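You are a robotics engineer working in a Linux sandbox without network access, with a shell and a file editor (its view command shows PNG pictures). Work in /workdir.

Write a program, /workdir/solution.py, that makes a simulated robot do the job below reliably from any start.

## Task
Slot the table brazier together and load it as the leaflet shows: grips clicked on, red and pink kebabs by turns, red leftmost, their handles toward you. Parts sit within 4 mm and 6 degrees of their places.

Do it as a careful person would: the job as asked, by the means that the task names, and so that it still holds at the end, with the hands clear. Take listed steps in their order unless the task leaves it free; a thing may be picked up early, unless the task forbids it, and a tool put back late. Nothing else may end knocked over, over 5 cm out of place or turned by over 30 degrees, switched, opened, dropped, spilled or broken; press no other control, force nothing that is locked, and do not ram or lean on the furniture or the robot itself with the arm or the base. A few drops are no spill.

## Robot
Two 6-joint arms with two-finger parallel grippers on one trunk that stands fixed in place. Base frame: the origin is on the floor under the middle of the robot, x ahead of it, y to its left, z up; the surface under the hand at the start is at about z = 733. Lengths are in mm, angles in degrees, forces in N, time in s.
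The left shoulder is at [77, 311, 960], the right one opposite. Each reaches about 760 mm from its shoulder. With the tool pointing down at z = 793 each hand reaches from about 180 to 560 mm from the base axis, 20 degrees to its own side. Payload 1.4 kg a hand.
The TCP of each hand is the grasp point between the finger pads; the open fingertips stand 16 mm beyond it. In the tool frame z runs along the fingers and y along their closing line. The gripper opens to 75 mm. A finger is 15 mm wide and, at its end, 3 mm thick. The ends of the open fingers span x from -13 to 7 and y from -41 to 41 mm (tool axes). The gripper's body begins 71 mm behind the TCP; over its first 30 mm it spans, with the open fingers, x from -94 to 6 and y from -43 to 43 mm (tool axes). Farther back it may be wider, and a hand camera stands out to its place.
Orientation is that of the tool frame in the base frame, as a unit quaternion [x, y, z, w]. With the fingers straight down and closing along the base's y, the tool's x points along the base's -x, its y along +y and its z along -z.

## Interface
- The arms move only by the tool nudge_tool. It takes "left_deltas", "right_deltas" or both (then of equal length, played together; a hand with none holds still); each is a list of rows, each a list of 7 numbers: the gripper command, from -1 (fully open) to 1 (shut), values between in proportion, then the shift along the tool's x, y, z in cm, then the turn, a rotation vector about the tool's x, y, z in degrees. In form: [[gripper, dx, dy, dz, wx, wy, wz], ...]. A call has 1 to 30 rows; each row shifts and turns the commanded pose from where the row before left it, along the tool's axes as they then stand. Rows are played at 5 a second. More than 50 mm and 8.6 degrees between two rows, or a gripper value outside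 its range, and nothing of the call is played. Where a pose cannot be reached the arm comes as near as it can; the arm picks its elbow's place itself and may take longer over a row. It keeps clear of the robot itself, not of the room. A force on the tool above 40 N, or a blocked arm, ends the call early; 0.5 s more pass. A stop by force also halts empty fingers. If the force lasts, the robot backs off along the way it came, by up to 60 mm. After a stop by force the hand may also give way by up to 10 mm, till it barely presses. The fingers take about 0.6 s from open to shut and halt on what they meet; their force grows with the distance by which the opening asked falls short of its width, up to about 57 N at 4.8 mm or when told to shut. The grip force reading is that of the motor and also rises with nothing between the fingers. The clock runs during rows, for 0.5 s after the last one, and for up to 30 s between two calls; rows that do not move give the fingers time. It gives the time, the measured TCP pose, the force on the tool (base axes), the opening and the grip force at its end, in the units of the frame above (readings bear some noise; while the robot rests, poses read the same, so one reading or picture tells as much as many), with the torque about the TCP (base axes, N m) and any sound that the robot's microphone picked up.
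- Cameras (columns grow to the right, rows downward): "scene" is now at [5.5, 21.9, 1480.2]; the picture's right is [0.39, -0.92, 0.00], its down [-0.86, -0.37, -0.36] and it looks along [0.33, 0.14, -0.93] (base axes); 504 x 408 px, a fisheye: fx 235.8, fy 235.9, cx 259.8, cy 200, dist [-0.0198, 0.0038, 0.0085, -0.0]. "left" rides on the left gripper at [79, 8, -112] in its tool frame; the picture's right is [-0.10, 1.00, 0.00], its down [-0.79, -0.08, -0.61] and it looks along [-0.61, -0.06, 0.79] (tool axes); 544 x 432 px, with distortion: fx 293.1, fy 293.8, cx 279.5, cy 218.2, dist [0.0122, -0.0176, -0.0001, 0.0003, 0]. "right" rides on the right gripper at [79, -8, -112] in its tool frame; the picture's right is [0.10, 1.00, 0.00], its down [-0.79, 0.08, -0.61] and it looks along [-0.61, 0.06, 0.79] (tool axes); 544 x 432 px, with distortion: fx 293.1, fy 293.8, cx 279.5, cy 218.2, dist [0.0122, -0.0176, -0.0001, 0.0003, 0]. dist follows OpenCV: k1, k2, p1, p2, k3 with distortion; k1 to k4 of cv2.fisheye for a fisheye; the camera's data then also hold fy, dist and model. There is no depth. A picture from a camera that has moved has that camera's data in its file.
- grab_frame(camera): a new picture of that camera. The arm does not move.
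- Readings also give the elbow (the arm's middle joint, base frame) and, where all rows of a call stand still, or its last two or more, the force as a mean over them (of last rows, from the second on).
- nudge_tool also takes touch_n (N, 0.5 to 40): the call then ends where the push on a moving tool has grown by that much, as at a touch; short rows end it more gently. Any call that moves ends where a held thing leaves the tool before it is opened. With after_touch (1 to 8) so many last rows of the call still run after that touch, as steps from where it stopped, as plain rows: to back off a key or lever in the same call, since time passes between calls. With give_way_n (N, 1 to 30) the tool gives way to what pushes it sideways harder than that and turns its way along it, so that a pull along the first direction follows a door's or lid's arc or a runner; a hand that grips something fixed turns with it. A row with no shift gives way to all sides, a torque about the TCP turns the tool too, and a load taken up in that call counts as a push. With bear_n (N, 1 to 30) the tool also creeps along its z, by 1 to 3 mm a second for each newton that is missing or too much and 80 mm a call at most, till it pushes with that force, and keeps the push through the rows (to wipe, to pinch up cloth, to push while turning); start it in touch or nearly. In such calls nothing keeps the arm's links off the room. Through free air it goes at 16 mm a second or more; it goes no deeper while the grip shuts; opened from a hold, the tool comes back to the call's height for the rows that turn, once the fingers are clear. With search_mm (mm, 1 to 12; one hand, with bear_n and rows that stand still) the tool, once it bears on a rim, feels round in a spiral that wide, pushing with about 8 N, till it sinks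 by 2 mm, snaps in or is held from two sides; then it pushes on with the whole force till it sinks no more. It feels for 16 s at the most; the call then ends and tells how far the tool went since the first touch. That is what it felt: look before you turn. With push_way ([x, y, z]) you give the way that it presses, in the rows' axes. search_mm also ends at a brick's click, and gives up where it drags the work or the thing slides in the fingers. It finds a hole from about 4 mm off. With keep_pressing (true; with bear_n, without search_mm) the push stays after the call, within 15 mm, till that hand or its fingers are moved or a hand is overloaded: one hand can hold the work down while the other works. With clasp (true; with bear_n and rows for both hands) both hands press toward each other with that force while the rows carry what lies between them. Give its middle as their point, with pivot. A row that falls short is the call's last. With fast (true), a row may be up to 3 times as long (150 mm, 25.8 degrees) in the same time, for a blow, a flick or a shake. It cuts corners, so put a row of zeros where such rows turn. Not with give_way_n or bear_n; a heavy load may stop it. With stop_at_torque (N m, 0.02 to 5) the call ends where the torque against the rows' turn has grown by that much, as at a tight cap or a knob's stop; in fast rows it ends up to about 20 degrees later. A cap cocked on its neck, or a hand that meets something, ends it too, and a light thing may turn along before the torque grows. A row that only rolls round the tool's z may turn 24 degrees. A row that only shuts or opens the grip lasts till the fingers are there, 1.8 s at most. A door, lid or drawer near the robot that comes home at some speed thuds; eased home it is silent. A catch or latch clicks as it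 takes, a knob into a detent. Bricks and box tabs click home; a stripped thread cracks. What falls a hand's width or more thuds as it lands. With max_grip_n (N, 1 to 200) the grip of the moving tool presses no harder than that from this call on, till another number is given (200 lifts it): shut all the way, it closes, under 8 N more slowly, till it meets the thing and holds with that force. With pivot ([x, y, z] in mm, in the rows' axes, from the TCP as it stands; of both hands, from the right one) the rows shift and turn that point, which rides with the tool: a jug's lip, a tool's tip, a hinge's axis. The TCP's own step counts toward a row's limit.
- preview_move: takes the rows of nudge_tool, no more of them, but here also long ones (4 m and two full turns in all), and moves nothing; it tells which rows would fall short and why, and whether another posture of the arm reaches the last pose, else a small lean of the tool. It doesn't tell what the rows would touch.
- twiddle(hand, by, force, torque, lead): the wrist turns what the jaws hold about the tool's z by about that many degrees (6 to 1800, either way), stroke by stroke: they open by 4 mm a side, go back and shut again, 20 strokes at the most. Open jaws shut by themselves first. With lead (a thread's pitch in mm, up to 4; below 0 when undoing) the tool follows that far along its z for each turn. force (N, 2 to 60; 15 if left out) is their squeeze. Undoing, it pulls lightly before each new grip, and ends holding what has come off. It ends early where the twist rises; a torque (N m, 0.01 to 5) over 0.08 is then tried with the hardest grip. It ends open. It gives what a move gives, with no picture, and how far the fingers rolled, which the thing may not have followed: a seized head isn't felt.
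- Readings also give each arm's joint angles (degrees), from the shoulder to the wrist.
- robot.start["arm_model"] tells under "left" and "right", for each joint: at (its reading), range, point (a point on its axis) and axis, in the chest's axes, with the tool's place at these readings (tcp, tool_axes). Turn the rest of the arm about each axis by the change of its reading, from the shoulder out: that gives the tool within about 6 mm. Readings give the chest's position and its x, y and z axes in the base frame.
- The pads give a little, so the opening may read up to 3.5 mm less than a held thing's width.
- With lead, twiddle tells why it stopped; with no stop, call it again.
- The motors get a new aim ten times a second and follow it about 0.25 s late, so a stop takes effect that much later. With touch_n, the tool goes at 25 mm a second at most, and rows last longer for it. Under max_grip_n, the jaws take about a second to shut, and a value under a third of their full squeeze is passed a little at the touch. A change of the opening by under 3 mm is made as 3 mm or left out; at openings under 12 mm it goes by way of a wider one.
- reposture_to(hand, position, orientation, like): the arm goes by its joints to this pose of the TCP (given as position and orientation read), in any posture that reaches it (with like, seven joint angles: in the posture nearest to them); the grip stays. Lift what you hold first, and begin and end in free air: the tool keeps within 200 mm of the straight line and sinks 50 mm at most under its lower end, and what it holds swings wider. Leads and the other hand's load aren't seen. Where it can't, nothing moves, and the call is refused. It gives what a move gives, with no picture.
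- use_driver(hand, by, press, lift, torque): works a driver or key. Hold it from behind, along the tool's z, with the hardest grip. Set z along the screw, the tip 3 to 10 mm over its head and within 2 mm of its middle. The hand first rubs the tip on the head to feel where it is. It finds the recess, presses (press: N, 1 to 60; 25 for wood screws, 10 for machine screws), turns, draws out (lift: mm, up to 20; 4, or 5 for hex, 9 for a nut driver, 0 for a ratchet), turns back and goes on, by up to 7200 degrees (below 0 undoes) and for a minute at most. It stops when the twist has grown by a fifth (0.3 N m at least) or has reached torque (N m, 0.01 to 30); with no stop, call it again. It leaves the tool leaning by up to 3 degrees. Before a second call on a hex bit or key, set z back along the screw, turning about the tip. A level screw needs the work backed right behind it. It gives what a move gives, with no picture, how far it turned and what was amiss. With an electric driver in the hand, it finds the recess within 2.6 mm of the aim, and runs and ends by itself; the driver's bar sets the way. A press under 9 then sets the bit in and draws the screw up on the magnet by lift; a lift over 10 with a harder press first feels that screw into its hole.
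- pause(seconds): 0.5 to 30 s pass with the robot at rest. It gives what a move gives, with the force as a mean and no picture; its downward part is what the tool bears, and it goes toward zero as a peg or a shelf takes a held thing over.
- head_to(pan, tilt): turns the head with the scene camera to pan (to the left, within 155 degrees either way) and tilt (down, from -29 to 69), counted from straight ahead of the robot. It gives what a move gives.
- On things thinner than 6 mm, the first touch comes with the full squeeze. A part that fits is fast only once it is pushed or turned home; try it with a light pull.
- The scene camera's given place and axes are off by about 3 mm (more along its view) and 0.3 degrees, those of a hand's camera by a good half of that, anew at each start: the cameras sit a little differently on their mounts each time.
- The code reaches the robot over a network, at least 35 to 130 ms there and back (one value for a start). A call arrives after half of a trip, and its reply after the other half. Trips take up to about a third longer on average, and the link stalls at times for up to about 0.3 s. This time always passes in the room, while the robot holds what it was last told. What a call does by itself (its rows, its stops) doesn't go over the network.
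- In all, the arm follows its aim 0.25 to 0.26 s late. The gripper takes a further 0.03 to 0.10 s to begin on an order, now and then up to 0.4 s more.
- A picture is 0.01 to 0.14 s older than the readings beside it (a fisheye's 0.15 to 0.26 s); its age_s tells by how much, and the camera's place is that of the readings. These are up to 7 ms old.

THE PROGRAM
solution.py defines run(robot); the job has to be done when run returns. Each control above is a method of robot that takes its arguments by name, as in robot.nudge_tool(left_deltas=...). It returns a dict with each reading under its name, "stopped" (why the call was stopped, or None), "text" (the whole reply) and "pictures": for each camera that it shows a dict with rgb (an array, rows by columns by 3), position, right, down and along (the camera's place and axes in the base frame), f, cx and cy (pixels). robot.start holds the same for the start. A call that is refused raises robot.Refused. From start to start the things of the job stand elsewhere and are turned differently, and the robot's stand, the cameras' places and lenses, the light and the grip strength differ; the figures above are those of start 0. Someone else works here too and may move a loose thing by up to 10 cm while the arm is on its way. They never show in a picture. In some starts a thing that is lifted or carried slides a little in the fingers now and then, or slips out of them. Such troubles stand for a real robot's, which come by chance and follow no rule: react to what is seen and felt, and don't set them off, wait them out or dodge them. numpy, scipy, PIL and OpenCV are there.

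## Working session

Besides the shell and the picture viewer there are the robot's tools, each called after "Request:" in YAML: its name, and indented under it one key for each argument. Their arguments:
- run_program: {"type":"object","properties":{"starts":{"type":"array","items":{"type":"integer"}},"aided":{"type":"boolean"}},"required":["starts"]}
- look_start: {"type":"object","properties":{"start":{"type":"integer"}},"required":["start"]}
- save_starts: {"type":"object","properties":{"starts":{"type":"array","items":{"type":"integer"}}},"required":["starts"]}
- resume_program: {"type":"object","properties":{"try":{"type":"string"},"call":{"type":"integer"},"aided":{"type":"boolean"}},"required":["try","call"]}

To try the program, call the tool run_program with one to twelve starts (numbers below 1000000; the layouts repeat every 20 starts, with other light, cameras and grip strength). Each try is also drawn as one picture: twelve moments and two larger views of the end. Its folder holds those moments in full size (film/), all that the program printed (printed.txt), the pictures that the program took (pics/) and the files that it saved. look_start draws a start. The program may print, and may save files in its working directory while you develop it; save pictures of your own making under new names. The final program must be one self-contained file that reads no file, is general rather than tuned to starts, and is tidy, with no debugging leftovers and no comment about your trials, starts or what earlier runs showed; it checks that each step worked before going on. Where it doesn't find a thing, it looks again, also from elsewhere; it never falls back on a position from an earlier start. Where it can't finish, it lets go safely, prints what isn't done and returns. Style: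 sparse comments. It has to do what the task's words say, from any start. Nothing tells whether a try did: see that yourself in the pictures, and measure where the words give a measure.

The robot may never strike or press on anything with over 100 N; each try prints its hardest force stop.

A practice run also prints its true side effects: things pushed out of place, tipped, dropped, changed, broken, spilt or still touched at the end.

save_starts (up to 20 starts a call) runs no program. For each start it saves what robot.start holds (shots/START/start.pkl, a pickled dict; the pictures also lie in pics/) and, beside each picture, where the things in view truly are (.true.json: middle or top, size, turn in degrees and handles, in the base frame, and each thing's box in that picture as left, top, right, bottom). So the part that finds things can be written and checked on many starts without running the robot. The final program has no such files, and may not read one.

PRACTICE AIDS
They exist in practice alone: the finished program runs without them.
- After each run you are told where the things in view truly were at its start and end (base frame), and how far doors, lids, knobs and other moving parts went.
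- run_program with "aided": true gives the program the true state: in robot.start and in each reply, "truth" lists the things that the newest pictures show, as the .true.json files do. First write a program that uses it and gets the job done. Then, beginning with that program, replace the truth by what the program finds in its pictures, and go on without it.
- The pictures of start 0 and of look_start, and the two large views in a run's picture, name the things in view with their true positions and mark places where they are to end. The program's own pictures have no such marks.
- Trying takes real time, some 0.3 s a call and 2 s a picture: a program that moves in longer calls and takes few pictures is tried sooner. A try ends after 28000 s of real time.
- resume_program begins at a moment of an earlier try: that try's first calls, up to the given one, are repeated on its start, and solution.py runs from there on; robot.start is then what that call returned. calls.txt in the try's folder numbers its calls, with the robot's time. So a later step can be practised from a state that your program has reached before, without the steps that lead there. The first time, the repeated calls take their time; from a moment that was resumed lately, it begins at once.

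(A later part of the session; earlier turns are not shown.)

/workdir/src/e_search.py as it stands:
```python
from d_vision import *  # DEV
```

```bash
cd /workdir && cat src/d_vision.py src/f_motion.py
```

```text
from c_belief import *  # DEV


# ---------------------------------------------------------------- vision

TO_RGB = np.array([[1, 1, 1], [2 / 3, -1 / 3, -1 / 3], [1 / 3, 1 / 3, -2 / 3]])
TO_COLOUR = np.linalg.inv(TO_RGB)
# Brightness, hue and saturation, weighted so that shadows count for little.
METRIC = np.array([[0.8, 0, 0], [0, 4.5, 0.8], [0, -2.25, 1.6]])
TO_FEATURE = (TO_COLOUR @ METRIC).astype(np.float32)


def sample(image, uv):
    flat = np.asarray(uv, np.float32).reshape(-1, 2)
    maps = np.pad(flat, ((0, -len(flat) % 1024), (0, 0))).reshape(-1, 1024, 2)
    out = cv2.remap(image, maps, None, cv2.INTER_LINEAR, borderMode=cv2.BORDER_REPLICATE)
    return out.reshape(-1, *image.shape[2:])[:len(flat)].reshape(uv.shape[:-1] + image.shape[2:])


class View:
    """One picture with its lens."""

    def __init__(self, camera, picture):
        self.camera, self.key = camera, (camera, "mount")
        self.rgb = np.ascontiguousarray(picture["rgb"], np.float32)
        self.log = np.log(self.rgb + 8)
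        self.features = self.log @ TO_FEATURE
        self.size = np.array(self.rgb.shape[1::-1])
        self.focal = np.array([picture["f"], picture.get("fy", picture["f"])], float)
        self.centre = np.array([picture["cx"], picture["cy"]], float)
        self.dist = np.r_[picture.get("dist", []), np.zeros(5)]
        self.fisheye = "fish" in str(picture.get("model"))

    def project(self, X):
        """Pixels of points given in the camera's frame."""
        k = self.dist
        if self.fisheye:
            r = np.maximum(norm(X[..., :2]), 1e-6)
            t = np.minimum(np.arctan2(r, X[..., 2]), 1.5)
            xy = X[..., :2] * (t * (1 + k[0] * t ** 2 + k[1] * t ** 4 + k[2] * t ** 6 + k[3] * t ** 8) / r)[..., None]
        else:
            x, y = np.moveaxis(np.clip(X[..., :2] / np.maximum(X[..., 2:], 1e-3), -50, 50), -1, 0)
            r = np.minimum(x * x + y * y, 2)
            f = 1 + k[0] * r + k[1] * r ** 2 + k[4] * r ** 3
            xy = np.stack([x * f + 2 * k[2] * x * y + k[3] * (r + 2 * x * x),
                           y * f + 2 * k[3] * x * y + k[2] * (r + 2 * y * y)], -1)
        return xy * self.focal + self.centre

    def inside(self, uv, border=5):
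        return ((uv > border) & (uv < self.size - 1 - border)).all(-1)


def cast(belief, camera, eye, points, skip=(), grow=1.5):
    """For rays from the eye through the points: where each enters and leaves each solid (1 is the point)."""
    names = [n for n in list(belief.things) + list(HANDS) if n not in skip]
    S = belief.solids(names)
    pad = np.repeat(np.where(np.isin(S.owners, HANDS), grow, -0.3), S.counts)
    room = (pad - S.planes @ np.r_[eye, 1]).astype(np.float32)
    slope = (points - eye).astype(np.float32) @ S.planes[:, :3].T.astype(np.float32)
    t = room / np.where(np.abs(slope) < 1e-6, np.float32(1e-6), slope)
    enter = np.maximum.reduceat(np.where(slope <= -1e-6, t, np.float32(-1e6)), S.starts, 1)
    leave = np.minimum.reduceat(np.where(slope > -1e-6, t, np.float32(1e6)), S.starts, 1)
    hit = (enter < leave) & (leave > 0)
    if camera in HANDS:
        hit[:, np.flatnonzero(S.owners == camera)[belief.shape(camera).body:]] = False
    return np.where(hit, enter, np.inf), leave, S


def visible_edges(belief, view, names):
    """Points on the things' edges that the camera should see, with the contrast expected across each."""
    C = belief.pose(view.key)
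    eye, rows = C[:3, 3], []
    for k, name in enumerate(names):
        T, s = belief.pose(name), belief.shape(name).samples
        X = carry(T, s[:, :3])
        along, n1, n2 = (s[:, i:i + 3] @ T[:3, :3].T for i in (3, 6, 9))
        ray, scale = unit(eye - X), view.focal[0] / norm(eye - X)
        f1, f2 = (n1 * ray).sum(1), (n2 * ray).sum(1)
        crease = (f1 > 0) & (f2 > 0)
        keep = np.where(crease, np.minimum(f1 * s[:, 12], f2 * s[:, 13]) * scale > 3, np.maximum(f1, f2) > 0)
        keep &= view.inside(view.project(carry(inv(C), X))) & (np.abs((along * ray).sum(1)) < 0.97)
        rows.append(np.c_[s, X, along, n1 + n2, scale, crease, np.full(len(s), k)][keep])
    rows = np.vstack(rows)
    if not len(rows):
        return None
    X, owner = rows[:, 17:20], rows[:, 28].astype(int)
    enter, leave, S = cast(belief, view.camera, eye, X)
    depth = norm(X - eye)[:, None]
    own = S.owners == np.array(names)[owner][:, None]
    ahead = (enter - 1) * depth < -1.0
    blocking = ahead & ~(own & (((1 - leave) * depth < 1) & ((leave - enter) * depth < 8)
                                | np.isin(S.owners, HANDS)))
    behind = np.where(ahead | (own & ((enter - 1) * depth < 5)), np.inf, enter)
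    to_table = (TABLE - eye[2]) / np.minimum(X[:, 2] - eye[2], -1e-6)
    foot = eye + (X - eye) * to_table[:, None]
    ground = np.where((np.abs(foot[:, 0] - 530) < 320) & (np.abs(foot[:, 1]) < 650), WOOD, ANY)
    backdrop = np.where(behind.min(1) < to_table, S.colours[behind.argmin(1)], ground)
    colour = rows[:, 15].astype(int)
    contrast = (COLOURS[backdrop] - COLOURS[colour]) @ METRIC
    contrast[(rows[:, 27] > 0) | (backdrop == ANY) | (colour == ANY) | (norm(contrast) < 0.4)] = 0
    keep = ~blocking.any(1)
    if not keep.any():
        return None
    rows, X, owner = rows[keep], X[keep], owner[keep]
    uv = view.project(carry(inv(C), X))
    tangent = view.project(carry(inv(C), X + rows[:, 20:23])) - uv
    across = unit(tangent)[:, ::-1] * (1, -1)
    across *= np.where(((view.project(carry(inv(C), X + rows[:, 23:26])) - uv) * across).sum(1) < 0, -1, 1)[:, None]
    pixels = norm(tangent) * rows[:, 14]
    line = np.unique(owner * 10000 + rows[:, 16], return_inverse=True)[1]
    length = np.bincount(line, pixels)[line]
    count = pixels / length * np.minimum(length / 10, np.sqrt(length / 10))
    return SimpleNamespace(names=names, owner=owner, local=rows[:, :3], across=across, contrast=contrast[keep],
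                           count=count, sigma=np.hypot(0.4, rows[:, 16] % 1 * 10 * rows[:, 26]), line=rows[:, 16], uv=uv)


def linearise(belief, view, E, basis):
    """Pixels of the edge points, and their derivatives along the columns of a basis of the state."""
    C, camera = belief.locate(view.key)
    uv, D = np.zeros((len(E.owner), 2)), np.zeros((len(E.owner), 2, basis.shape[1]))
    for k, name in enumerate(E.names):
        mine = E.owner == k
        if mine.any():
            T, G = belief.locate(name)
            X = carry(inv(C) @ T, E.local[mine])
            twist = adjoint(inv(C)) @ (G - camera) @ basis
            uv[mine] = view.project(X)
            lens = np.stack([view.project(X + 0.1 * e) - uv[mine] for e in np.eye(3)], -1) * 10
            D[mine] = lens @ (twist[:3] + DEG * np.cross(twist[3:].T, X[:, None]).transpose(0, 2, 1))
    return uv, D


def rough_matches(view, E, uv, D):
    """Annealed random search for steps that lay the edges on the picture's; the best few that differ."""
    rng = np.random.default_rng(0)
    _, reach, axes = np.linalg.svd(D.reshape(-1, D.shape[2]) / np.sqrt(len(uv)), full_matrices=False)
    if reach[0] < 1.0:
        return np.zeros((1, D.shape[2]))
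    axes, reach = axes[reach > 0.5][:8], reach[reach > 0.5][:8]
    weight = E.count * np.where(norm(E.contrast) > 0, 1, 0.6)
    pick = np.searchsorted(np.cumsum(weight), (np.arange(200) + 0.5) * weight.sum() / 200)
    pick, times = np.unique(pick, return_counts=True)
    weight = times / 200 * min(weight.sum(), 40) * 1.5
    move = (D[pick] @ axes.T).astype(np.float32).reshape(-1, len(axes))
    signed, way = norm(E.contrast[pick]) > 0, (unit(E.contrast[pick]) / 0.35).astype(np.float32)
    scale = float(np.clip(reach[0] / 3, 1.3, 7))
    z = rng.normal(size=(int(np.clip(60 * np.prod(1 + reach / scale), 400, 9000)), len(axes))) * 1.25
    z[0] = 0
    while True:
        soft = cv2.GaussianBlur(view.features, (0, 0), scale * 0.55)
        at = uv[pick].astype(np.float32) + (z.astype(np.float32) @ move.T).reshape(len(z), -1, 2)
        off = (E.across[pick] * scale).astype(np.float32)
        step = sample(soft, at + off) - sample(soft, at - off)
        fit = np.tanh(np.where(signed, np.einsum("pnc,nc->pn", step, way),
                               np.sqrt(np.einsum("pnc,pnc->pn", step, step)) / 0.35))
        z = z[np.argsort(0.35 * (z ** 2).sum(1) - fit @ weight)]
        best = []
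        while len(z) and len(best) < 30:
            best.append(z[0])
            z = z[norm((z - z[0]) * reach) > (2.0 if scale == 1 else 0.8 * scale)]
        if scale == 1:
            return np.array(best[:4]) @ axes
        scale = max(scale / 1.45, 1)
        z = np.repeat(best, 8 + 120 // np.arange(2, len(best) + 2), 0)
        z = np.vstack([best, z + rng.normal(size=z.shape) * np.minimum(scale / reach / 2, 0.6)])


def find_peaks(view, E, uv):
    """Offsets and strengths of the picture's edges across each model edge."""
    t = np.arange(-6, 6.01, 0.5)
    along = E.across[:, ::-1] * (1, -1)
    at = uv[:, None] + t[:, None] * E.across[:, None]
    profile = sum(sample(view.rgb, at + s * along[:, None]) for s in (-1.5, -0.5, 0.5, 1.5)) / 4
    slope = (profile[:, 3:] - profile[:, :-3]) / (profile.mean(1, keepdims=True) + 12) @ TO_FEATURE
    signed = (norm(E.contrast) > 0)[:, None]
    r = np.where(signed, (slope * unit(E.contrast)[:, None]).sum(2), norm(slope))
    a, b, c = r[:, :-2], r[:, 1:-1], r[:, 2:]
    offset = t[1:-4] + 0.75 + 0.25 * (a - c) / np.minimum(a - 2 * b + c, -1e-6)
    strength = np.clip((b - np.where(signed, 0.04, 0.07)) / np.maximum(0.15, 0.7 * b.max(1, keepdims=True)), 0, 1)
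    peak = (b > a) & (b >= c)
    return np.where(peak, offset, 99), np.where(peak, strength, 0)


def refine(belief, view, E, start, basis, z):
    """Robust least squares from one rough match."""
    for widths in ((1.8, 1.5, 1.3), (1.3, 1.1, 1.0), (1.0, 0.9, 0.9)):
        belief.x = start + basis @ z
        if widths[0] > 1.5:
            E = visible_edges(belief, view, E.names) or E
        uv, D = linearise(belief, view, E, basis)
        J = np.einsum("nk,nkr->nr", E.across, D)
        offset, strength = find_peaks(view, E, uv)
        origin, index = z, np.arange(len(uv))
        for width in widths:
            miss = offset - (J @ (z - origin))[:, None]
            match = strength / (1 + (miss / (width * E.sigma[:, None] / 0.6)) ** 2) ** 2
            best = match.argmax(1)
            weight = match[index, best] * E.count / E.sigma ** 2
            information = np.eye(len(z)) + (J.T * weight) @ J
            z = np.linalg.solve(information, (J.T * weight) @ (offset[index, best] + J @ origin))
    agree = (np.minimum(2 * strength, 1) * (np.abs(miss) < 2 * E.sigma[:, None])).max(1)
    share = E.count * np.where(norm(E.contrast) > 0, 1, 0.5)
    close = (agree + match[index, best]) @ share / share.sum() / 2
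    return SimpleNamespace(z=z, spread=np.linalg.inv(information), seen=E.count.sum(), close=close,
                           quality=agree @ share / share.sum())


def fit(belief, view, names, least=0.55):
    """Lays the things' edges on the picture and updates the belief if they agree."""
    E = visible_edges(belief, view, names)
    if E is None or E.count.sum() < 3:
        return SimpleNamespace(ok=False, seen=0.0, quality=0.0, step=0.0)
    H = np.vstack([belief.relative(name, view.key)[1] for name in names])
    variance, axes = np.linalg.eigh(H @ belief.P @ H.T)
    basis = belief.P @ H.T @ (axes[:, variance > 1e-6] / np.sqrt(variance[variance > 1e-6]))
    start, seen = belief.x.copy(), E.count.sum()
    modes = [refine(belief, view, E, start, basis, z) for z in rough_matches(view, E, *linearise(belief, view, E, basis))]
    score = np.array([min(10 + 1.5 * seen, 70) * m.close * min(m.seen / seen, 1) ** 0.3 - m.z @ m.z / 2 for m in modes])
    best, odds = modes[score.argmax()], np.exp(score - score.max())
    best.step = norm(best.z)
    best.ok = best.quality > least and best.step < 6.5
    belief.x = start + basis @ best.z * best.ok
    if best.ok:
        doubt = sum(p * np.outer(m.z - best.z, m.z - best.z) for p, m in zip(odds / odds.sum(), modes))
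        belief.P -= basis @ (np.eye(len(best.z)) - best.spread - doubt) @ basis.T
    return best


def track(belief, view, name, slack=None):
    """Fits a thing where it is believed to be and, if that agrees badly, with more freedom."""
    before = belief.x.copy(), belief.P.copy()
    tight = fit(belief, view, [name])
    if slack is None or tight.seen < 8 or tight.quality > 0.78:
        return tight
    after = belief.x, belief.P
    belief.x, belief.P = before
    belief.loosen(name, *slack)
    loose = fit(belief, view, [name])
    if loose.ok and loose.quality > tight.quality + 0.1 and loose.seen > 0.6 * tight.seen:
        return loose
    belief.x, belief.P = after
    return tight
from e_search import *  # DEV


# ---------------------------------------------------------------- motion

class Setback(Exception):
    """A step did not work out; the job looks again and retries."""


PARKED = {hand: shift(170, 540 * SIDE[hand], 1010) @ turn("z", 55 * SIDE[hand]) @ DOWN for hand in HANDS}
ARM_RADII = np.array([55, 55, 55, 50, 48, 45, 42, 40, 38, 36])


def arm_spheres(frames):
    o = [f[..., :3, 3] for f in frames]
    motor = o[4] + 75 * frames[4][..., :3, 2]
    return np.stack([(2 * o[1] + o[2]) / 3, (o[1] + 2 * o[2]) / 3, o[2], (3 * o[2] + o[3]) / 4, (o[2] + o[3]) / 2,
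                     (o[2] + 3 * o[3]) / 4, o[3], (o[3] + o[4]) / 2, o[4], motor], -2)


def distance_to(belief, names, points, reach=60.0):
    """Distance from each point to the nearest of the things; exact only below `reach`."""
    flat = points.reshape(-1, 3).astype(np.float32)
    out = np.full(len(flat), reach, np.float32)
    for name in names:
        s, T = belief.shape(name), inv(belief.pose(name)).astype(np.float32)
        local = flat @ T[:3, :3].T + T[:3, 3]
        near = np.flatnonzero(((local > s.corners.min(0) - reach) & (local < s.corners.max(0) + reach)).all(1))
        if len(near):
            heights = s.planes[:, :3].astype(np.float32) @ local[near].T + s.planes[:, 3:].astype(np.float32)
            ends = np.cumsum(s.counts)
            for a, b in zip(ends - s.counts, ends):
                out[near] = np.minimum(out[near], heights[a:b].max(0))
    return out.reshape(points.shape[:-1])


def clearance(belief, hand, tools, opening=None, ignore=(), loads=None, table=True, reach=40.0):
    """Least distance of the hand, its arm and what it holds from everything else, for each tool pose."""
    if loads is None:
        loads = {name: belief.relative(name, hand)[0] for name in belief.held(hand)}
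    shape = hand_shape(hand, round(belief.opening[hand] if opening is None else opening))
    skin = np.vstack([shape.skin] + [carry(T, belief.shape(name).skin) for name, T in loads.items()])
    points = carry(tools, skin)
    names = [n for n in list(belief.things) + [OTHER[hand]] if n not in ignore and n not in belief.held(hand)
             and n not in loads]
    least = distance_to(belief, names, points, reach).min(-1)
    if table:
        least = np.minimum(least, points[..., 2].min(-1) - TABLE)
    sparse = points[..., ::6, :]
    least = np.minimum(least, norm(sparse[..., :2] - (-10, 0)).min(-1) - 90)
    own = arm_spheres(chain(hand, backward(hand, tools)[0]))
    other = arm_spheres(chain(OTHER[hand], backward(OTHER[hand], belief.pose(OTHER[hand]))[0]))
    least = np.minimum(least, (distance_to(belief, names, own, 100.0) - ARM_RADII).min(-1))
    least = np.minimum(least, (norm(sparse[..., None, :] - other) - ARM_RADII).min((-1, -2)))
    return np.minimum(least, (norm(own[..., None, :] - other) - ARM_RADII - ARM_RADII[:, None]).min((-1, -2)))


def effort(hand, a, b):
    """Roughly the seconds that a move between two sets of joint angles takes."""
    A, B = forward(hand, a), forward(hand, b)
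    return np.maximum(norm(A[..., :3, 3] - B[..., :3, 3]) / 200, norm(a - b) / 45)


def plan_path(belief, hand, goal, margin=22.0, ignore=()):
    """Motor angles from here to the goal by a lazy roadmap search, or None."""
    start = belief.joints[hand]
    ends = belief.true_tool(hand, np.array([start, goal]))
    room = clearance(belief, hand, ends, ignore=ignore)

    def free(joints):
        tools = belief.true_tool(hand, joints)
        away = norm(tools[:, None, :3, 3] - ends[:, :3, 3])
        needed = np.minimum(margin, (room - 2.5 + 0.12 * away).min(1))
        return clearance(belief, hand, tools, ignore=ignore, reach=margin + 5) >= needed

    def joined(a, b):
        path = np.linspace(a, b, int(effort(hand, a, b) * 12) + 3)[1:-1]
        return free(path[::3]).all() and free(path).all()

    if joined(start, goal):
        return [goal]
    rng = np.random.default_rng(1)
    for count in (60, 250):
        share = np.r_[np.zeros(4), np.ones(4), np.clip(rng.uniform(-0.2, 1.2, count), 0, 1)]
        offsets = np.c_[rng.normal(-20, 50, count), rng.normal(0, 50, count), rng.uniform(0, 220, count)]
        offsets = np.vstack([np.outer([30, 60, 100, 150] * 2, UP), offsets])
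        tilts = np.vstack([np.zeros((8, 6)), np.c_[np.zeros((count, 3)), rng.normal(0, count / 15 + 8, (count, 3))]])
        tools = shift(*offsets.T) @ belief.true_tool(hand, start + share[:, None] * (goal - start)) @ from_vector(tilts)
        nodes, spare = belief.solve(hand, tools)
        nodes = nodes[spare > 2]
        nodes = np.vstack([start, goal, nodes[free(nodes)] if len(nodes) else nodes])
        cost = effort(hand, nodes[:, None], nodes[None]) + 0.3
        cost[0, 1] = cost[1, 0] = np.inf
        checked = set()
        while len(checked) < 150:
            length, before = dijkstra(np.where(np.isfinite(cost), cost, 0), indices=1, return_predecessors=True)
            if not np.isfinite(length[0]):
                break
            route = [0]
            while route[-1] != 1:
                route.append(before[route[-1]])
            for i, j in zip(route, route[1:]):
                if (i, j) not in checked:
                    checked.add((i, j))
                    if not joined(nodes[i], nodes[j]):
                        cost[i, j] = cost[j, i] = np.inf
                        break
            else:
                return list(nodes[route[1:]])
    return None


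class Rig:
    """The robot's arms and cameras, tied to the belief."""

    def __init__(self, robot):
        self.robot, self.belief = robot, Belief()
        self.tool, self.command, self.asked, self.lead = {}, {}, {}, {}
        self.take(robot.start)
        for hand in HANDS:
            self.command[hand], self.asked[hand], self.lead[hand] = self.tool[hand], 75.0, np.zeros(6)

    def take(self, reply):
        self.reply = reply
        for hand in HANDS:
            T = shift(*reply[hand + "_position"])
            T[:3, :3] = Rotation.from_quat(reply[hand + "_orientation"]).as_matrix()
            self.tool[hand] = T
            self.belief.read(hand, T, reply[hand + "_grip_width"])
        return reply

    def picture(self, camera):
        picture = self.robot.grab_frame(camera=camera)["pictures"][camera]
        if camera not in self.belief.mounts:
            C = frame(picture["right"], picture["down"], picture["along"], picture["position"])
            C[:3, :3] = Rotation.from_matrix(C[:3, :3]).as_matrix()
            if camera in HANDS:
                C = inv(self.tool[camera]) @ C
                if norm(C[:3, 3] - CAMERA_PLACE[camera]) < 4:
                    C[:3, 3] = CAMERA_PLACE[camera]
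            self.belief.mounts[camera] = C
        return View(camera, picture)

    def play(self, hand, poses, rest=1, **options):
        """Sends the commanded poses as rows. Returns why the move was stopped, or None."""
        poses = np.concatenate([[self.command[hand]], poses] + [poses[-1:]] * rest)
        steps = to_vector(inv(poses[:-1]) @ poses[1:]) * (0.1, 0.1, 0.1, 1, 1, 1)
        rows = np.c_[np.full(len(steps), 1 - self.asked[hand] / 37.5), steps].tolist()
        for k in range(0, len(rows), 30):
            reply = self.take(self.robot.nudge_tool(**{hand + "_deltas": rows[k:k + 30]}, **options))
            if reply["stopped"]:
                self.command[hand] = forward(hand, self.belief.joints[hand] + self.lead[hand])
                return reply["stopped"]
        self.command[hand] = poses[-1]
        return None

    def follow(self, hand, path, speed=220.0, **options):
        """Moves through motor angles, at `speed` mm/s at most."""
        knots = [backward(hand, self.command[hand])[0]] + [joints + self.lead[hand] for joints in path]
        dense = np.vstack([np.linspace(a, b, 30)[k > 0:] for k, (a, b) in enumerate(zip(knots, knots[1:]))])
        tools = forward(hand, dense)
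        far, angle = gap(tools[:-1], tools[1:])
        rows = np.r_[0, np.cumsum(np.maximum(far / (speed / 5), angle / min(7.5, speed / 15)) + 1e-6)]
        steps = np.ones(int(rows[-1]) + 1)
        if len(steps) > 2:
            steps = np.r_[0.5, steps, 0.4]
        marks = np.cumsum(steps) * rows[-1] / steps.sum()
        poses = forward(hand, np.column_stack([np.interp(marks, rows, column) for column in dense.T]))
        return self.play(hand, poses, **options)

    def settle(self, hand, T, within=1.0, tries=3):
        """Takes out what the soft joints leave between the tool and T."""
        for _ in range(tries):
            far, angle = gap(self.belief.pose(hand), T)
            if max(far, 3 * angle) < within:
                break
            lead = backward(hand, self.command[hand])[0] - self.belief.joints[hand]
            self.lead[hand] = np.clip(lead, -3, 3)
            if self.follow(hand, [self.belief.solve(hand, T)[0]], 60):
                raise Setback("the hand met something")

    def go(self, hand, T, within=None, margin=22.0, ignore=()):
        """Free move around everything."""
        goal, spare = self.belief.solve(hand, T)
        path = plan_path(self.belief, hand, goal, margin, ignore) if spare > 0 else None
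        if path is None:
            raise Setback("no way there")
        if self.follow(hand, path, 180 if self.belief.held(hand) else 230):
            raise Setback("the move was stopped")
        if within:
            self.settle(hand, T, within)

    def glide(self, hand, T, speed=80.0, within=None, **options):
        """Straight move. Returns why it was stopped, or None."""
        A = self.belief.pose(hand)
        step = to_vector(inv(A) @ T)
        shares = np.linspace(0, 1, int(norm(step[:3]) / 25 + norm(step[3:]) / 8) + 2)[1:]
        path, spare = self.belief.solve(hand, A @ from_vector(shares[:, None] * step))
        if spare.min() < -1:
            raise Setback("out of reach")
        stopped = self.follow(hand, list(path), speed, **options)
        if within and not stopped:
            self.settle(hand, T, within)
        return stopped

    def jaws(self, hand, opening, force=200):
        self.asked[hand] = float(np.clip(opening, 0, 75))
        self.play(hand, self.command[hand][None], rest=0, max_grip_n=force)
        return self.belief.opening[hand]
```

```bash
cd /workdir && cat dev/draw.py dev/rec.py dev/t6.py dev/room.py && cat solution.py && cat truths.txt | head -60 && ls shots runs v | head -100
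```

```text
import sys; sys.path.insert(0,'/workdir/src')
from d_vision import *
def overlay(belief,view,names=None,scale=2,gamma=.7,text='',crop=None):
    names=names or list(belief.things)+([view.camera] if view.camera in HANDS else [])
    im=cv2.resize(view.rgb[:,:,::-1],None,fx=scale,fy=scale,interpolation=cv2.INTER_CUBIC)
    im=(255*(np.clip(im,0,255)/255.)**gamma).astype('u1')
    E=visible_edges(belief,view,names)
    if E is not None:
        for p,c in zip(E.uv,E.contrast):
            cv2.circle(im,tuple(np.round(((p+.5)*scale-.5)*16).astype(int)),int(12+3*scale),(0,255,0) if norm(c) else (255,255,0),-1,cv2.LINE_AA,4)
    if view.camera in HANDS: im=np.ascontiguousarray(im[::-1,::-1])
    if crop is not None: im=np.ascontiguousarray(im[int(crop[1]*scale):int(crop[3]*scale),int(crop[0]*scale):int(crop[2]*scale)])
    for i,t in enumerate(text.split('\n')): cv2.putText(im,t,(5,16+16*i),0,.5,(0,0,0),3); cv2.putText(im,t,(5,16+16*i),0,.5,(0,255,255),1)
    return im
def sheet(ims,cols,out):
    H=max(i.shape[0] for i in ims);W=max(i.shape[1] for i in ims)
    ims=[np.pad(i,((0,H-i.shape[0]),(0,W-i.shape[1]),(0,0))) for i in ims]
    while len(ims)%cols: ims.append(np.zeros_like(ims[0]))
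    cv2.imwrite(out,np.vstack([np.hstack(ims[i:i+cols]) for i in range(0,len(ims),cols)]))
def tool_of(d,h):
    T=shift(*d[h+'_position']); T[:3,:3]=Rotation.from_quat(d[h+'_orientation']).as_matrix(); return T
def feed(B,d):
    for h in HANDS: B.read(h,tool_of(d,h),d[h+'_grip_width'])
def mounts(B,d):
    for c,p in d['pictures'].items():
        C=frame(p['right'],p['down'],p['along'],p['position']); U,_,V=np.linalg.svd(C[:3,:3]); C[:3,:3]=U@V
        if c in HANDS:
            C=inv(tool_of(d,c))@C; C[:3,3]=CAMERA_PLACE[c]
        B.mounts[c]=C
KIND={'brazier base':'base','brazier end plate':'end_plate','notched side plate':'side_plate','coal grate':'grate','charcoal briquette':'briquette','wooden carrying grip':'grip','lamb cube kebab':'red_kebab','minced kebab':'pink_kebab'}
def true_pose(t):
    k=KIND[t['name']]; T=shift(*t['centre'])@turn('z',t['yaw'])@turn('x',t['tilt'])
    if 'kebab' in k: T=T@turn('z',90)
    return k,T@shift(*-SHAPES[k].middle)
import pickle,copy,os,time
class Recorder:
    "wraps the robot; logs calls and replies"
    def __init__(s,robot):
        s.r=robot; s.start=robot.start; s.Refused=robot.Refused; s.n=0; s.npic=0; s.f=open('log.pkl','ab'); s.truth=robot.start.get('truth')
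        s.dump('start',{},robot.start)
    def dump(s,name,kw,r):
        r=dict(r); r['pictures']={c:{k:v for k,v in p.items() if k!='rgb'} for c,p in (r.get('pictures') or {}).items()}
        pickle.dump((s.n,name,kw,r),s.f); s.f.flush()
    def __getattr__(s,name):
        f=getattr(s.r,name)
        def g(**kw):
            s.n+=1; r=f(**kw); s.dump(name,kw,r)
            if r.get('truth') is not None: s.truth=r['truth']
            return r
        return g
def load(run):
    out=[]
    with open(run+'/log.pkl','rb') as f:
        while True:
            try: out.append(pickle.load(f))
            except EOFError: return out
from draw import *
import pickle,sys,time
np.set_printoptions(precision=2,suppress=True,linewidth=170)
def setup(s):
    start,shots=pickle.load(open(f'/workdir/runs/008_start{s}/shots.pkl','rb'))
    B=Belief(); feed(B,start); mounts(B,start); p=shots[0][1]; mounts(B,dict(pictures=dict(scene=p)))
    for i,t in enumerate(start['truth']):
        k,T=true_pose(t); sg=[.5,.5,.2,.05,.05,.4]
        if 'plate' in k: sg=[.5,.5,.3,.5,.2,.4]
        if k in('base','grate','briquette','grip'): T[2,3]+=TABLE-carry(T,SHAPES[k].corners)[:,2].min()
        if t['tilt']>45: sg=[.5,.5,.5,.4,.4,.4]
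        if 'kebab' in k: sg=[1,.5,.5,3,1,.4]; T[2,3]=751.7
        B.put(k+str(i),k,T,sg)
    sp=min(B.named('side_plate'),key=lambda n:B.pose(n)[0,3])
    B.put('rack','rack',shift(*B.pose(sp)[:2,3],TABLE)@turn('z',-90),[1]*6)
    kb=B.named('red_kebab','pink_kebab')
    B.put('tray','tray',shift(*np.mean([carry(B.pose(n),[[-35,0,0]])[0] for n in kb],0)[:2],TABLE)@turn('z',heading(B.pose(kb[0]))),[.5,.5,.3,.1,.1,.4])
    return B,shots
if __name__=='__main__':
  for s in map(int,sys.argv[1:]):
    B,shots=setup(s); keep=[]
    for i,(c,p,rep,_,_) in enumerate(shots):
        feed(B,rep); v=View(c,p)
        if c in HANDS and i%1==0 and sum(k[0]==c for k in keep)<4: fit(B,v,[c])
        names=[n for n in B.things if n!='rack']
        E=visible_edges(B,v,names); out=[]
        w=np.bincount(E.owner,E.count*np.where(norm(E.contrast)>0,1,.3),len(names))
        if sum(k[0]==c for k in keep)<2: r=fit(B,v,[n for n in names if B.things[n].kind in('base','grate','briquette','end_plate')]); out.append(f'ALL {r.quality:.2f}')
        for k in np.argsort(-w):
            if w[k]<3: break
            n=names[k]; r=fit(B,v,[n])
            out.append(f'{n[:2]+n[3]}{n[-1]} {r.seen:.0f}/{r.quality*100:.0f}/{getattr(r,"step",0):.1f}')
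        print(i,c[0],' '.join(out[:7]))
        keep.append((c,p,pickle.dumps(B)))
    for h in HANDS: print(h,*[B.value(h,p) for p in ARM_ERRORS if p!='play'])
    print(B.value('scene','mount'))
    print({n[:2]+n[-1]:B.value(n).round(1).tolist() for n in B.things})
    pickle.dump(keep,open(f'/workdir/v/keep{s}.pk','wb'))
from draw import *
import pickle,sys
def load(s,run='009'):
    import glob
    p,rep,tr,tr0=pickle.load(open(sorted(glob.glob(f'/workdir/runs/0*_start{s}/scene.pkl'))[-1],'rb'))
    B=Belief(); feed(B,rep); mounts(B,dict(pictures=dict(scene=p))); return B,View('scene',p),tr
if __name__=='__main__':
  ims=[]
  for s,z in((1,TABLE),(4,TABLE),(1,0),(4,0)):
    B,v,tr=load(s); k=2 if z else 4; gx,gy=np.meshgrid(np.arange(1250,-150,-k),np.arange(1000,-1000,-k),indexing='ij'); C=B.pose(v.key)
    im=sample(v.rgb,v.project((np.stack([gx,gy,gx*0+z],-1)-C[:3,3])@C[:3,:3]))[...,::-1].astype('u1').copy()
    for a in range(-100,1250,100):
        cv2.putText(im,str(a),(2,(1250-a)//k+4),0,.35,(0,255,255),1)
        for b in range(-900,1000,100): cv2.circle(im,((1000-b)//k,(1250-a)//k),1,(0,255,0),-1); cv2.putText(im,str(b//100),((1000-b)//k-5,10),0,.35,(0,255,255),1)
    ims.append(im)
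  cv2.imwrite('/workdir/v/o.png',np.vstack([np.hstack(ims[:2]),np.pad(np.hstack(ims[2:]),((0,0),(0,1000),(0,0)))]))
import sys; sys.path[:0]=['/workdir/src','/workdir/dev']
from f_motion import *
import pickle
def run(robot):
    R=Rig(robot)
    for h in HANDS: R.go(h,PARKED[h])
    R.take(robot.head_to(pan=0,tilt=58))
    p=robot.grab_frame(camera='scene')
    pickle.dump((p['pictures']['scene'],{k:v for k,v in R.reply.items() if k!='pictures'},p.get('truth'),robot.start['truth']),open('scene.pkl','wb'))
--- 0 [258.8, 463.4, 995.6] [351.5, -180.2, 951.1] [23.1, 68.8] [0.0, -0.1, 960.1] [   5.5   21.9 1480.2]
   brazier base [517.0, 102.0, 747.0] [300.0, 205.0, 29.0] -98.0 0 [733.0, 762.0] 
   brazier end plate [605.0, 430.0, 801.0] [180.0, 32.0, 125.0] -90.0 0 [739.0, 864.0] 
   brazier end plate [729.0, 313.0, 762.0] [180.0, 32.0, 125.0] 85.0 64 [720.0, 804.0] 
   charcoal briquette [309.0, 244.0, 749.0] [86.0, 36.0, 31.0] 134.0 0 [733.0, 764.0] 
   charcoal briquette [319.0, -65.0, 749.0] [86.0, 36.0, 31.0] 107.0 0 [733.0, 764.0] 
   coal grate [313.0, 433.0, 749.0] [229.0, 118.0, 32.0] 81.0 0 [733.0, 765.0] 
   lamb cube kebab [522.0, -347.0, 751.0] [28.0, 250.0, 28.0] -100.0 0 [737.0, 765.0] 
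   lamb cube kebab [547.0, -208.0, 751.0] [28.0, 250.0, 28.0] -100.0 0 [737.0, 765.0] 
   lamb cube kebab [556.0, -162.0, 751.0] [28.0, 250.0, 28.0] -100.0 0 [737.0, 765.0] 
   minced kebab [513.0, -393.0, 751.0] [28.0, 250.0, 28.0] -100.0 0 [737.0, 765.0] 
   minced kebab [530.0, -301.0, 751.0] [28.0, 250.0, 28.0] -100.0 0 [737.0, 765.0] 
   minced kebab [539.0, -255.0, 751.0] [28.0, 250.0, 28.0] -100.0 0 [737.0, 765.0] 
   notched side plate [440.0, 430.0, 776.0] [280.0, 3.0, 75.0] -90.0 0 [739.0, 814.0] 
   notched side plate [495.0, 430.0, 776.0] [280.0, 3.0, 75.0] -90.0 0 [739.0, 814.0] 
   wooden carrying grip [310.0, -246.0, 739.0] [60.0, 13.0, 26.0] 115.0 90 [733.0, 746.0] 
   wooden carrying grip [314.0, -158.0, 739.0] [60.0, 13.0, 26.0] 44.0 90 [733.0, 746.0] 
--- 1 [272.3, 26.5, 952.3] [203.1, -518.1, 987.2] [-4.6, 68.8] [-0.0, 0.1, 960.1] [   9.7   -4.5 1480.1]
   brazier base [561.0, -34.0, 747.0] [300.0, 205.0, 29.0] 95.0 0 [733.0, 762.0] 
   brazier end plate [550.0, 280.0, 801.0] [180.0, 32.0, 125.0] -90.0 0 [739.0, 864.0] 
   brazier end plate [642.0, 371.0, 745.0] [180.0, 32.0, 125.0] -62.0 98 [721.0, 769.0] 
   charcoal briquette [283.0, -157.0, 749.0] [86.0, 36.0, 31.0] -166.0 0 [733.0, 764.0] 
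   charcoal briquette [336.0, -72.0, 749.0] [86.0, 36.0, 31.0] 138.0 0 [733.0, 764.0] 
   coal grate [350.0, 221.0, 749.0] [229.0, 118.0, 32.0] -89.0 0 [733.0, 765.0] 
   lamb cube kebab [503.0, -303.0, 751.0] [28.0, 250.0, 28.0] -83.0 0 [737.0, 765.0] 
   lamb cube kebab [509.0, -350.0, 751.0] [28.0, 250.0, 28.0] -83.0 0 [737.0, 765.0] 
   lamb cube kebab [526.0, -490.0, 751.0] [28.0, 250.0, 28.0] -83.0 0 [737.0, 765.0] 
   minced kebab [515.0, -397.0, 751.0] [28.0, 250.0, 28.0] -83.0 0 [737.0, 765.0] 
   minced kebab [520.0, -443.0, 751.0] [28.0, 250.0, 28.0] -83.0 0 [737.0, 765.0] 
   minced kebab [532.0, -537.0, 751.0] [28.0, 250.0, 28.0] -83.0 0 [737.0, 765.0] 
   notched side plate [440.0, 280.0, 776.0] [280.0, 3.0, 75.0] -90.0 0 [739.0, 814.0] 
   notched side plate [495.0, 280.0, 776.0] [280.0, 3.0, 75.0] -90.0 0 [739.0, 814.0] 
   wooden carrying grip [323.0, -462.0, 746.0] [60.0, 13.0, 26.0] -102.0 0 [733.0, 759.0] 
   wooden carrying grip [376.0, -173.0, 739.0] [60.0, 13.0, 26.0] -2.0 90 [733.0, 746.0] 
--- 2 [292.8, 409.1, 984.3] [376.5, -256.9, 951.4] [13.7, 68.8] [-0.0, -0.2, 960.0] [   8.4   13.2 1480.2]
   brazier base [454.0, 22.0, 747.0] [300.0, 205.0, 29.0] -91.0 0 [733.0, 762.0] 
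   brazier end plate [500.0, 330.0, 801.0] [180.0, 32.0, 125.0] -90.0 0 [739.0, 864.0] 
   brazier end plate [630.0, 291.0, 750.0] [180.0, 32.0, 125.0] 16.0 99 [714.0, 786.0] 
   charcoal briquette [251.0, -118.0, 749.0] [86.0, 36.0, 31.0] 87.0 0 [733.0, 764.0] 
   charcoal briquette [255.0, -1.0, 749.0] [86.0, 36.0, 31.0] -130.0 0 [733.0, 764.0] 
   coal grate [290.0, 341.0, 749.0] [229.0, 118.0, 32.0] 95.0 0 [733.0, 765.0] 
   lamb cube kebab [434.0, -199.0, 751.0] [28.0, 250.0, 28.0] -84.0 0 [737.0, 765.0] 
   lamb cube kebab [439.0, -246.0, 751.0] [28.0, 250.0, 28.0] -84.0 0 [737.0, 765.0] 
   lamb cube kebab [453.0, -386.0, 751.0] [28.0, 250.0, 28.0] -84.0 0 [737.0, 765.0] 
   minced kebab [444.0, -293.0, 751.0] [28.0, 250.0, 28.0] -84.0 0 [737.0, 765.0] 
   minced kebab [449.0, -340.0, 751.0] [28.0, 250.0, 28.0] -84.0 0 [737.0, 765.0] 
   minced kebab [458.0, -433.0, 751.0] [28.0, 250.0, 28.0] -84.0 0 [737.0, 765.0] 
   notched side plate [390.0, 330.0, 776.0] [280.0, 3.0, 75.0] -90.0 0 [739.0, 814.0] 
   notched side plate [445.0, 330.0, 776.0] [280.0, 3.0, 75.0] -90.0 0 [739.0, 814.0] 
   wooden carrying grip [236.0, -213.0, 739.0] [60.0, 13.0, 26.0] -39.0 90 [733.0, 746.0] 
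   wooden carrying grip [243.0, -406.0, 746.0] [60.0, 13.0, 26.0] -109.0 0 [733.0, 759.0] 
--- 3 [261.8, 456.7, 1013.8] [323.8, -528.5, 951.3] [30.4, 52.5] [-0.1, 0.1, 960.0] [  18.4   37.8 1498.9]
   brazier base [513.0, 92.0, 747.0] [300.0, 205.0, 29.0] -85.0 0 [733.0, 762.0] 
   brazier end plate [550.0, 430.0, 801.0] [180.0, 32.0, 125.0] -90.0 0 [739.0, 864.0] 
   brazier end plate [753.0, 436.0, 744.0] [180.0, 32.0, 125.0] 102.0 99 [719.0, 770.0] 
   charcoal briquette [292.0, 153.0, 749.0] [86.0, 36.0, 31.0] -103.0 0 [733.0, 764.0] 
   charcoal briquette [337.0, -21.0, 749.0] [86.0, 36.0, 31.0] 74.0 0 [733.0, 764.0] 
   coal grate [336.0, 510.0, 749.0] [229.0, 118.0, 32.0] -81.0 0 [733.0, 765.0] 
   lamb cube kebab [519.0, -354.0, 751.0] [28.0, 250.0, 28.0] -92.0 0 [737.0, 765.0] 
   lamb cube kebab [524.0, -213.0, 751.0] [28.0, 250.0, 28.0] -92.0 0 [737.0, 765.0] 
runs:
002_start1
003_start14
004_start14
005_start14
007_start14
008_start18
008_start2
008_start9
009_start0
009_start1
009_start2
009_start3
009_start4
009_start5
009_start6
009_start7
009_start8
009_start9

shots:
0
1
10
1000
1001
11
12
13
14
15
16
17
18
19
2
20
21
22
23
3
36
37
4
5
50017
6
7
8
9

v:
B.pk
B3.pk
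a.png
b.png
bench.pk
c.png
feat18.pk
feat2.pk
feat9.pk
keep18.pk
keep2.pk
keep9.pk
log.pk
m0.png
m1.png
m2.png
m3.png
m4.png
o.png
obj18.pk
obj2.pk
obj9.pk
ref18.pk
ref2.pk
ref9.pk
true18.pk
true2.pk
true9.pk
```

View /workdir/start0/pics/000_scene.png

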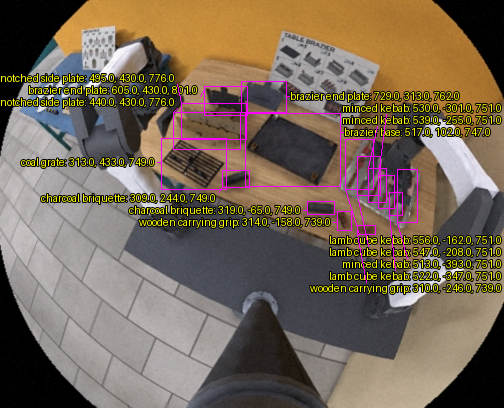

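```bash
cd /workdir && python3 - <<'E'
import re
cur=None;D={}
for l in open('truths.txt'):
    if l.startswith('---'): cur=int(l.split()[1]); D[cur]=[]; continue
    m=re.match(r'\s+(.*?) \[(.*?)\] \[(.*?)\] (\S+) (\S+)',l)
    D[cur].append((m[1],[int(float(x)) for x in m[2].split(',')],int(float(m[4])),int(float(m[5]))))
for s,L in D.items():
    f=lambda k,z=False:' '.join(f"({c[0]},{c[1]}{','+str(c[2]) if z else ''} {y}{'/'+str(t) if t else ''})" for n,c,y,t in L if k in n)
    kb=[x for x in L if 'kebab' in x[0]]
    import numpy as np
    print(s,'B',f('base'),'E',f('end',1),'S',f('side')[:12],'G',f('grate'),'g',f('grip'),'K',np.mean([k[1] for k in kb],0)[:2].astype(int),kb[0][2],len(L))
E
```

```text
0 B (517,102 -98) E (605,430,801 -90) (729,313,762 85/64) S (440,430 -90 G (313,433 81) g (310,-246 115/90) (314,-158 44/90) K [ 534 -277] -100 16
1 B (561,-34 95) E (550,280,801 -90) (642,371,745 -62/98) S (440,280 -90 G (350,221 -89) g (323,-462 -102) (376,-173 -2/90) K [ 517 -420] -83 16
2 B (454,22 -91) E (500,330,801 -90) (630,291,750 16/99) S (390,330 -90 G (290,341 95) g (236,-213 -39/90) (243,-406 -109) K [ 446 -316] -84 16
3 B (513,92 -85) E (550,430,801 -90) (753,436,744 102/99) S (440,430 -90 G (336,510 -81) g (293,-122 -77/90) (299,-209 103/90) K [ 521 -283] -92 16
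4 B (465,123 -91) E (500,430,801 -90) (630,481,746 -94/95) S (390,430 -90 G (283,442 91) g (216,-277 103/90) (223,-168 86/90) K [ 435 -260] -103 16
5 B (483,-2 -91) E (550,330,801 -90) (671,305,745 -112/98) S (440,330 -90 G (337,457 88) g (276,-195 -100/90) (298,-383 -98/90) K [ 495 -374] -81 16
6 B (488,82 -91) E (500,430,801 -90) (601,370,750 76/104) S (390,430 -90 G (287,454 -91) g (217,-283 -33/90) (291,-44 -136/90) K [ 446 -267] -91 16
7 B (487,194 -178) E (500,480,801 -90) (555,480,801 -90) S (390,480 -90 G (267,498 -84) g (235,-214 100/90) (275,77 93/90) K [ 462 -216] -73 16
8 B (519,0 -78) E (550,330,801 -90) (668,365,745 -57/98) S (440,330 -90 G (346,384 -87) g (278,-228 148/90) (304,-88 -142/90) K [ 515 -381] -100 16
9 B (524,94 172) E (550,380,801 -90) (701,368,744 -15/99) S (440,380 -90 G (313,384 -87) g (293,-184 33/90) (311,-321 110/90) K [ 503 -315] -88 16
10 B (439,113 -93) E (500,430,801 -90) (652,435,795 22) S (390,430 -90 G (259,447 -89) g (249,-221 25/90) (269,-36 -177/90) K [ 456 -250] -96 16
11 B (528,110 -85) E (550,430,801 -90) (721,449,744 -101/99) S (440,430 -90 G (322,449 -92) g (323,-174 -101) (340,-25 -153/90) K [ 526 -254] -87 16
12 B (473,-1 86) E (500,330,801 -90) (668,298,744 88/99) S (390,330 -90 G (284,351 -91) g (230,-224 -77/90) (239,-435 37/90) K [ 447 -345] -87 16
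13 B (493,84 -91) E (484,408,801 87) (690,450,744 -127/99) S (390,430 -90 G (263,472 -86) g (231,-12 81/90) (278,-148 -64) K [ 482 -263] -84 16
14 B (507,110 -88) E (550,430,801 -90) (605,430,801 -90) S (440,430 -90 G (337,403 -88) g (281,-275 -63) (304,-167 66/90) K [ 491 -265] -92 16
15 B (516,77 -172) E (550,380,801 -90) (681,407,744 -63/99) S (440,380 -90 G (327,332 90) g (264,-321 -91) (285,-68 -127/90) K [ 519 -272] -74 16
16 B (531,50 -94) E (620,495,759 -89/93) (663,389,749 91/102) S (440,380 -90 G (322,345 -86) g (280,-121 -99) (291,-287 -64) K [ 516 -320] -78 16
17 B (491,90 -86) E (586,415,768 89/89) (666,442,744 -91/99) S (390,430 -90 G (283,458 71) g (240,-21 140/90) (241,-164 149/90) K [ 447 -247] -90 16
18 B (562,18 -91) E (600,330,801 -90) (717,358,753 -88/83) S (490,330 -90 G (369,251 -95) g (319,-190 95/90) (328,-313 -76) K [ 518 -339] -95 16
19 B (527,58 -93) E (550,380,801 -90) (688,409,744 -76/99) S (440,380 -90 G (319,430 -88) g (273,-313 -94) (308,-206 64/90) K [ 516 -335] -84 16
```

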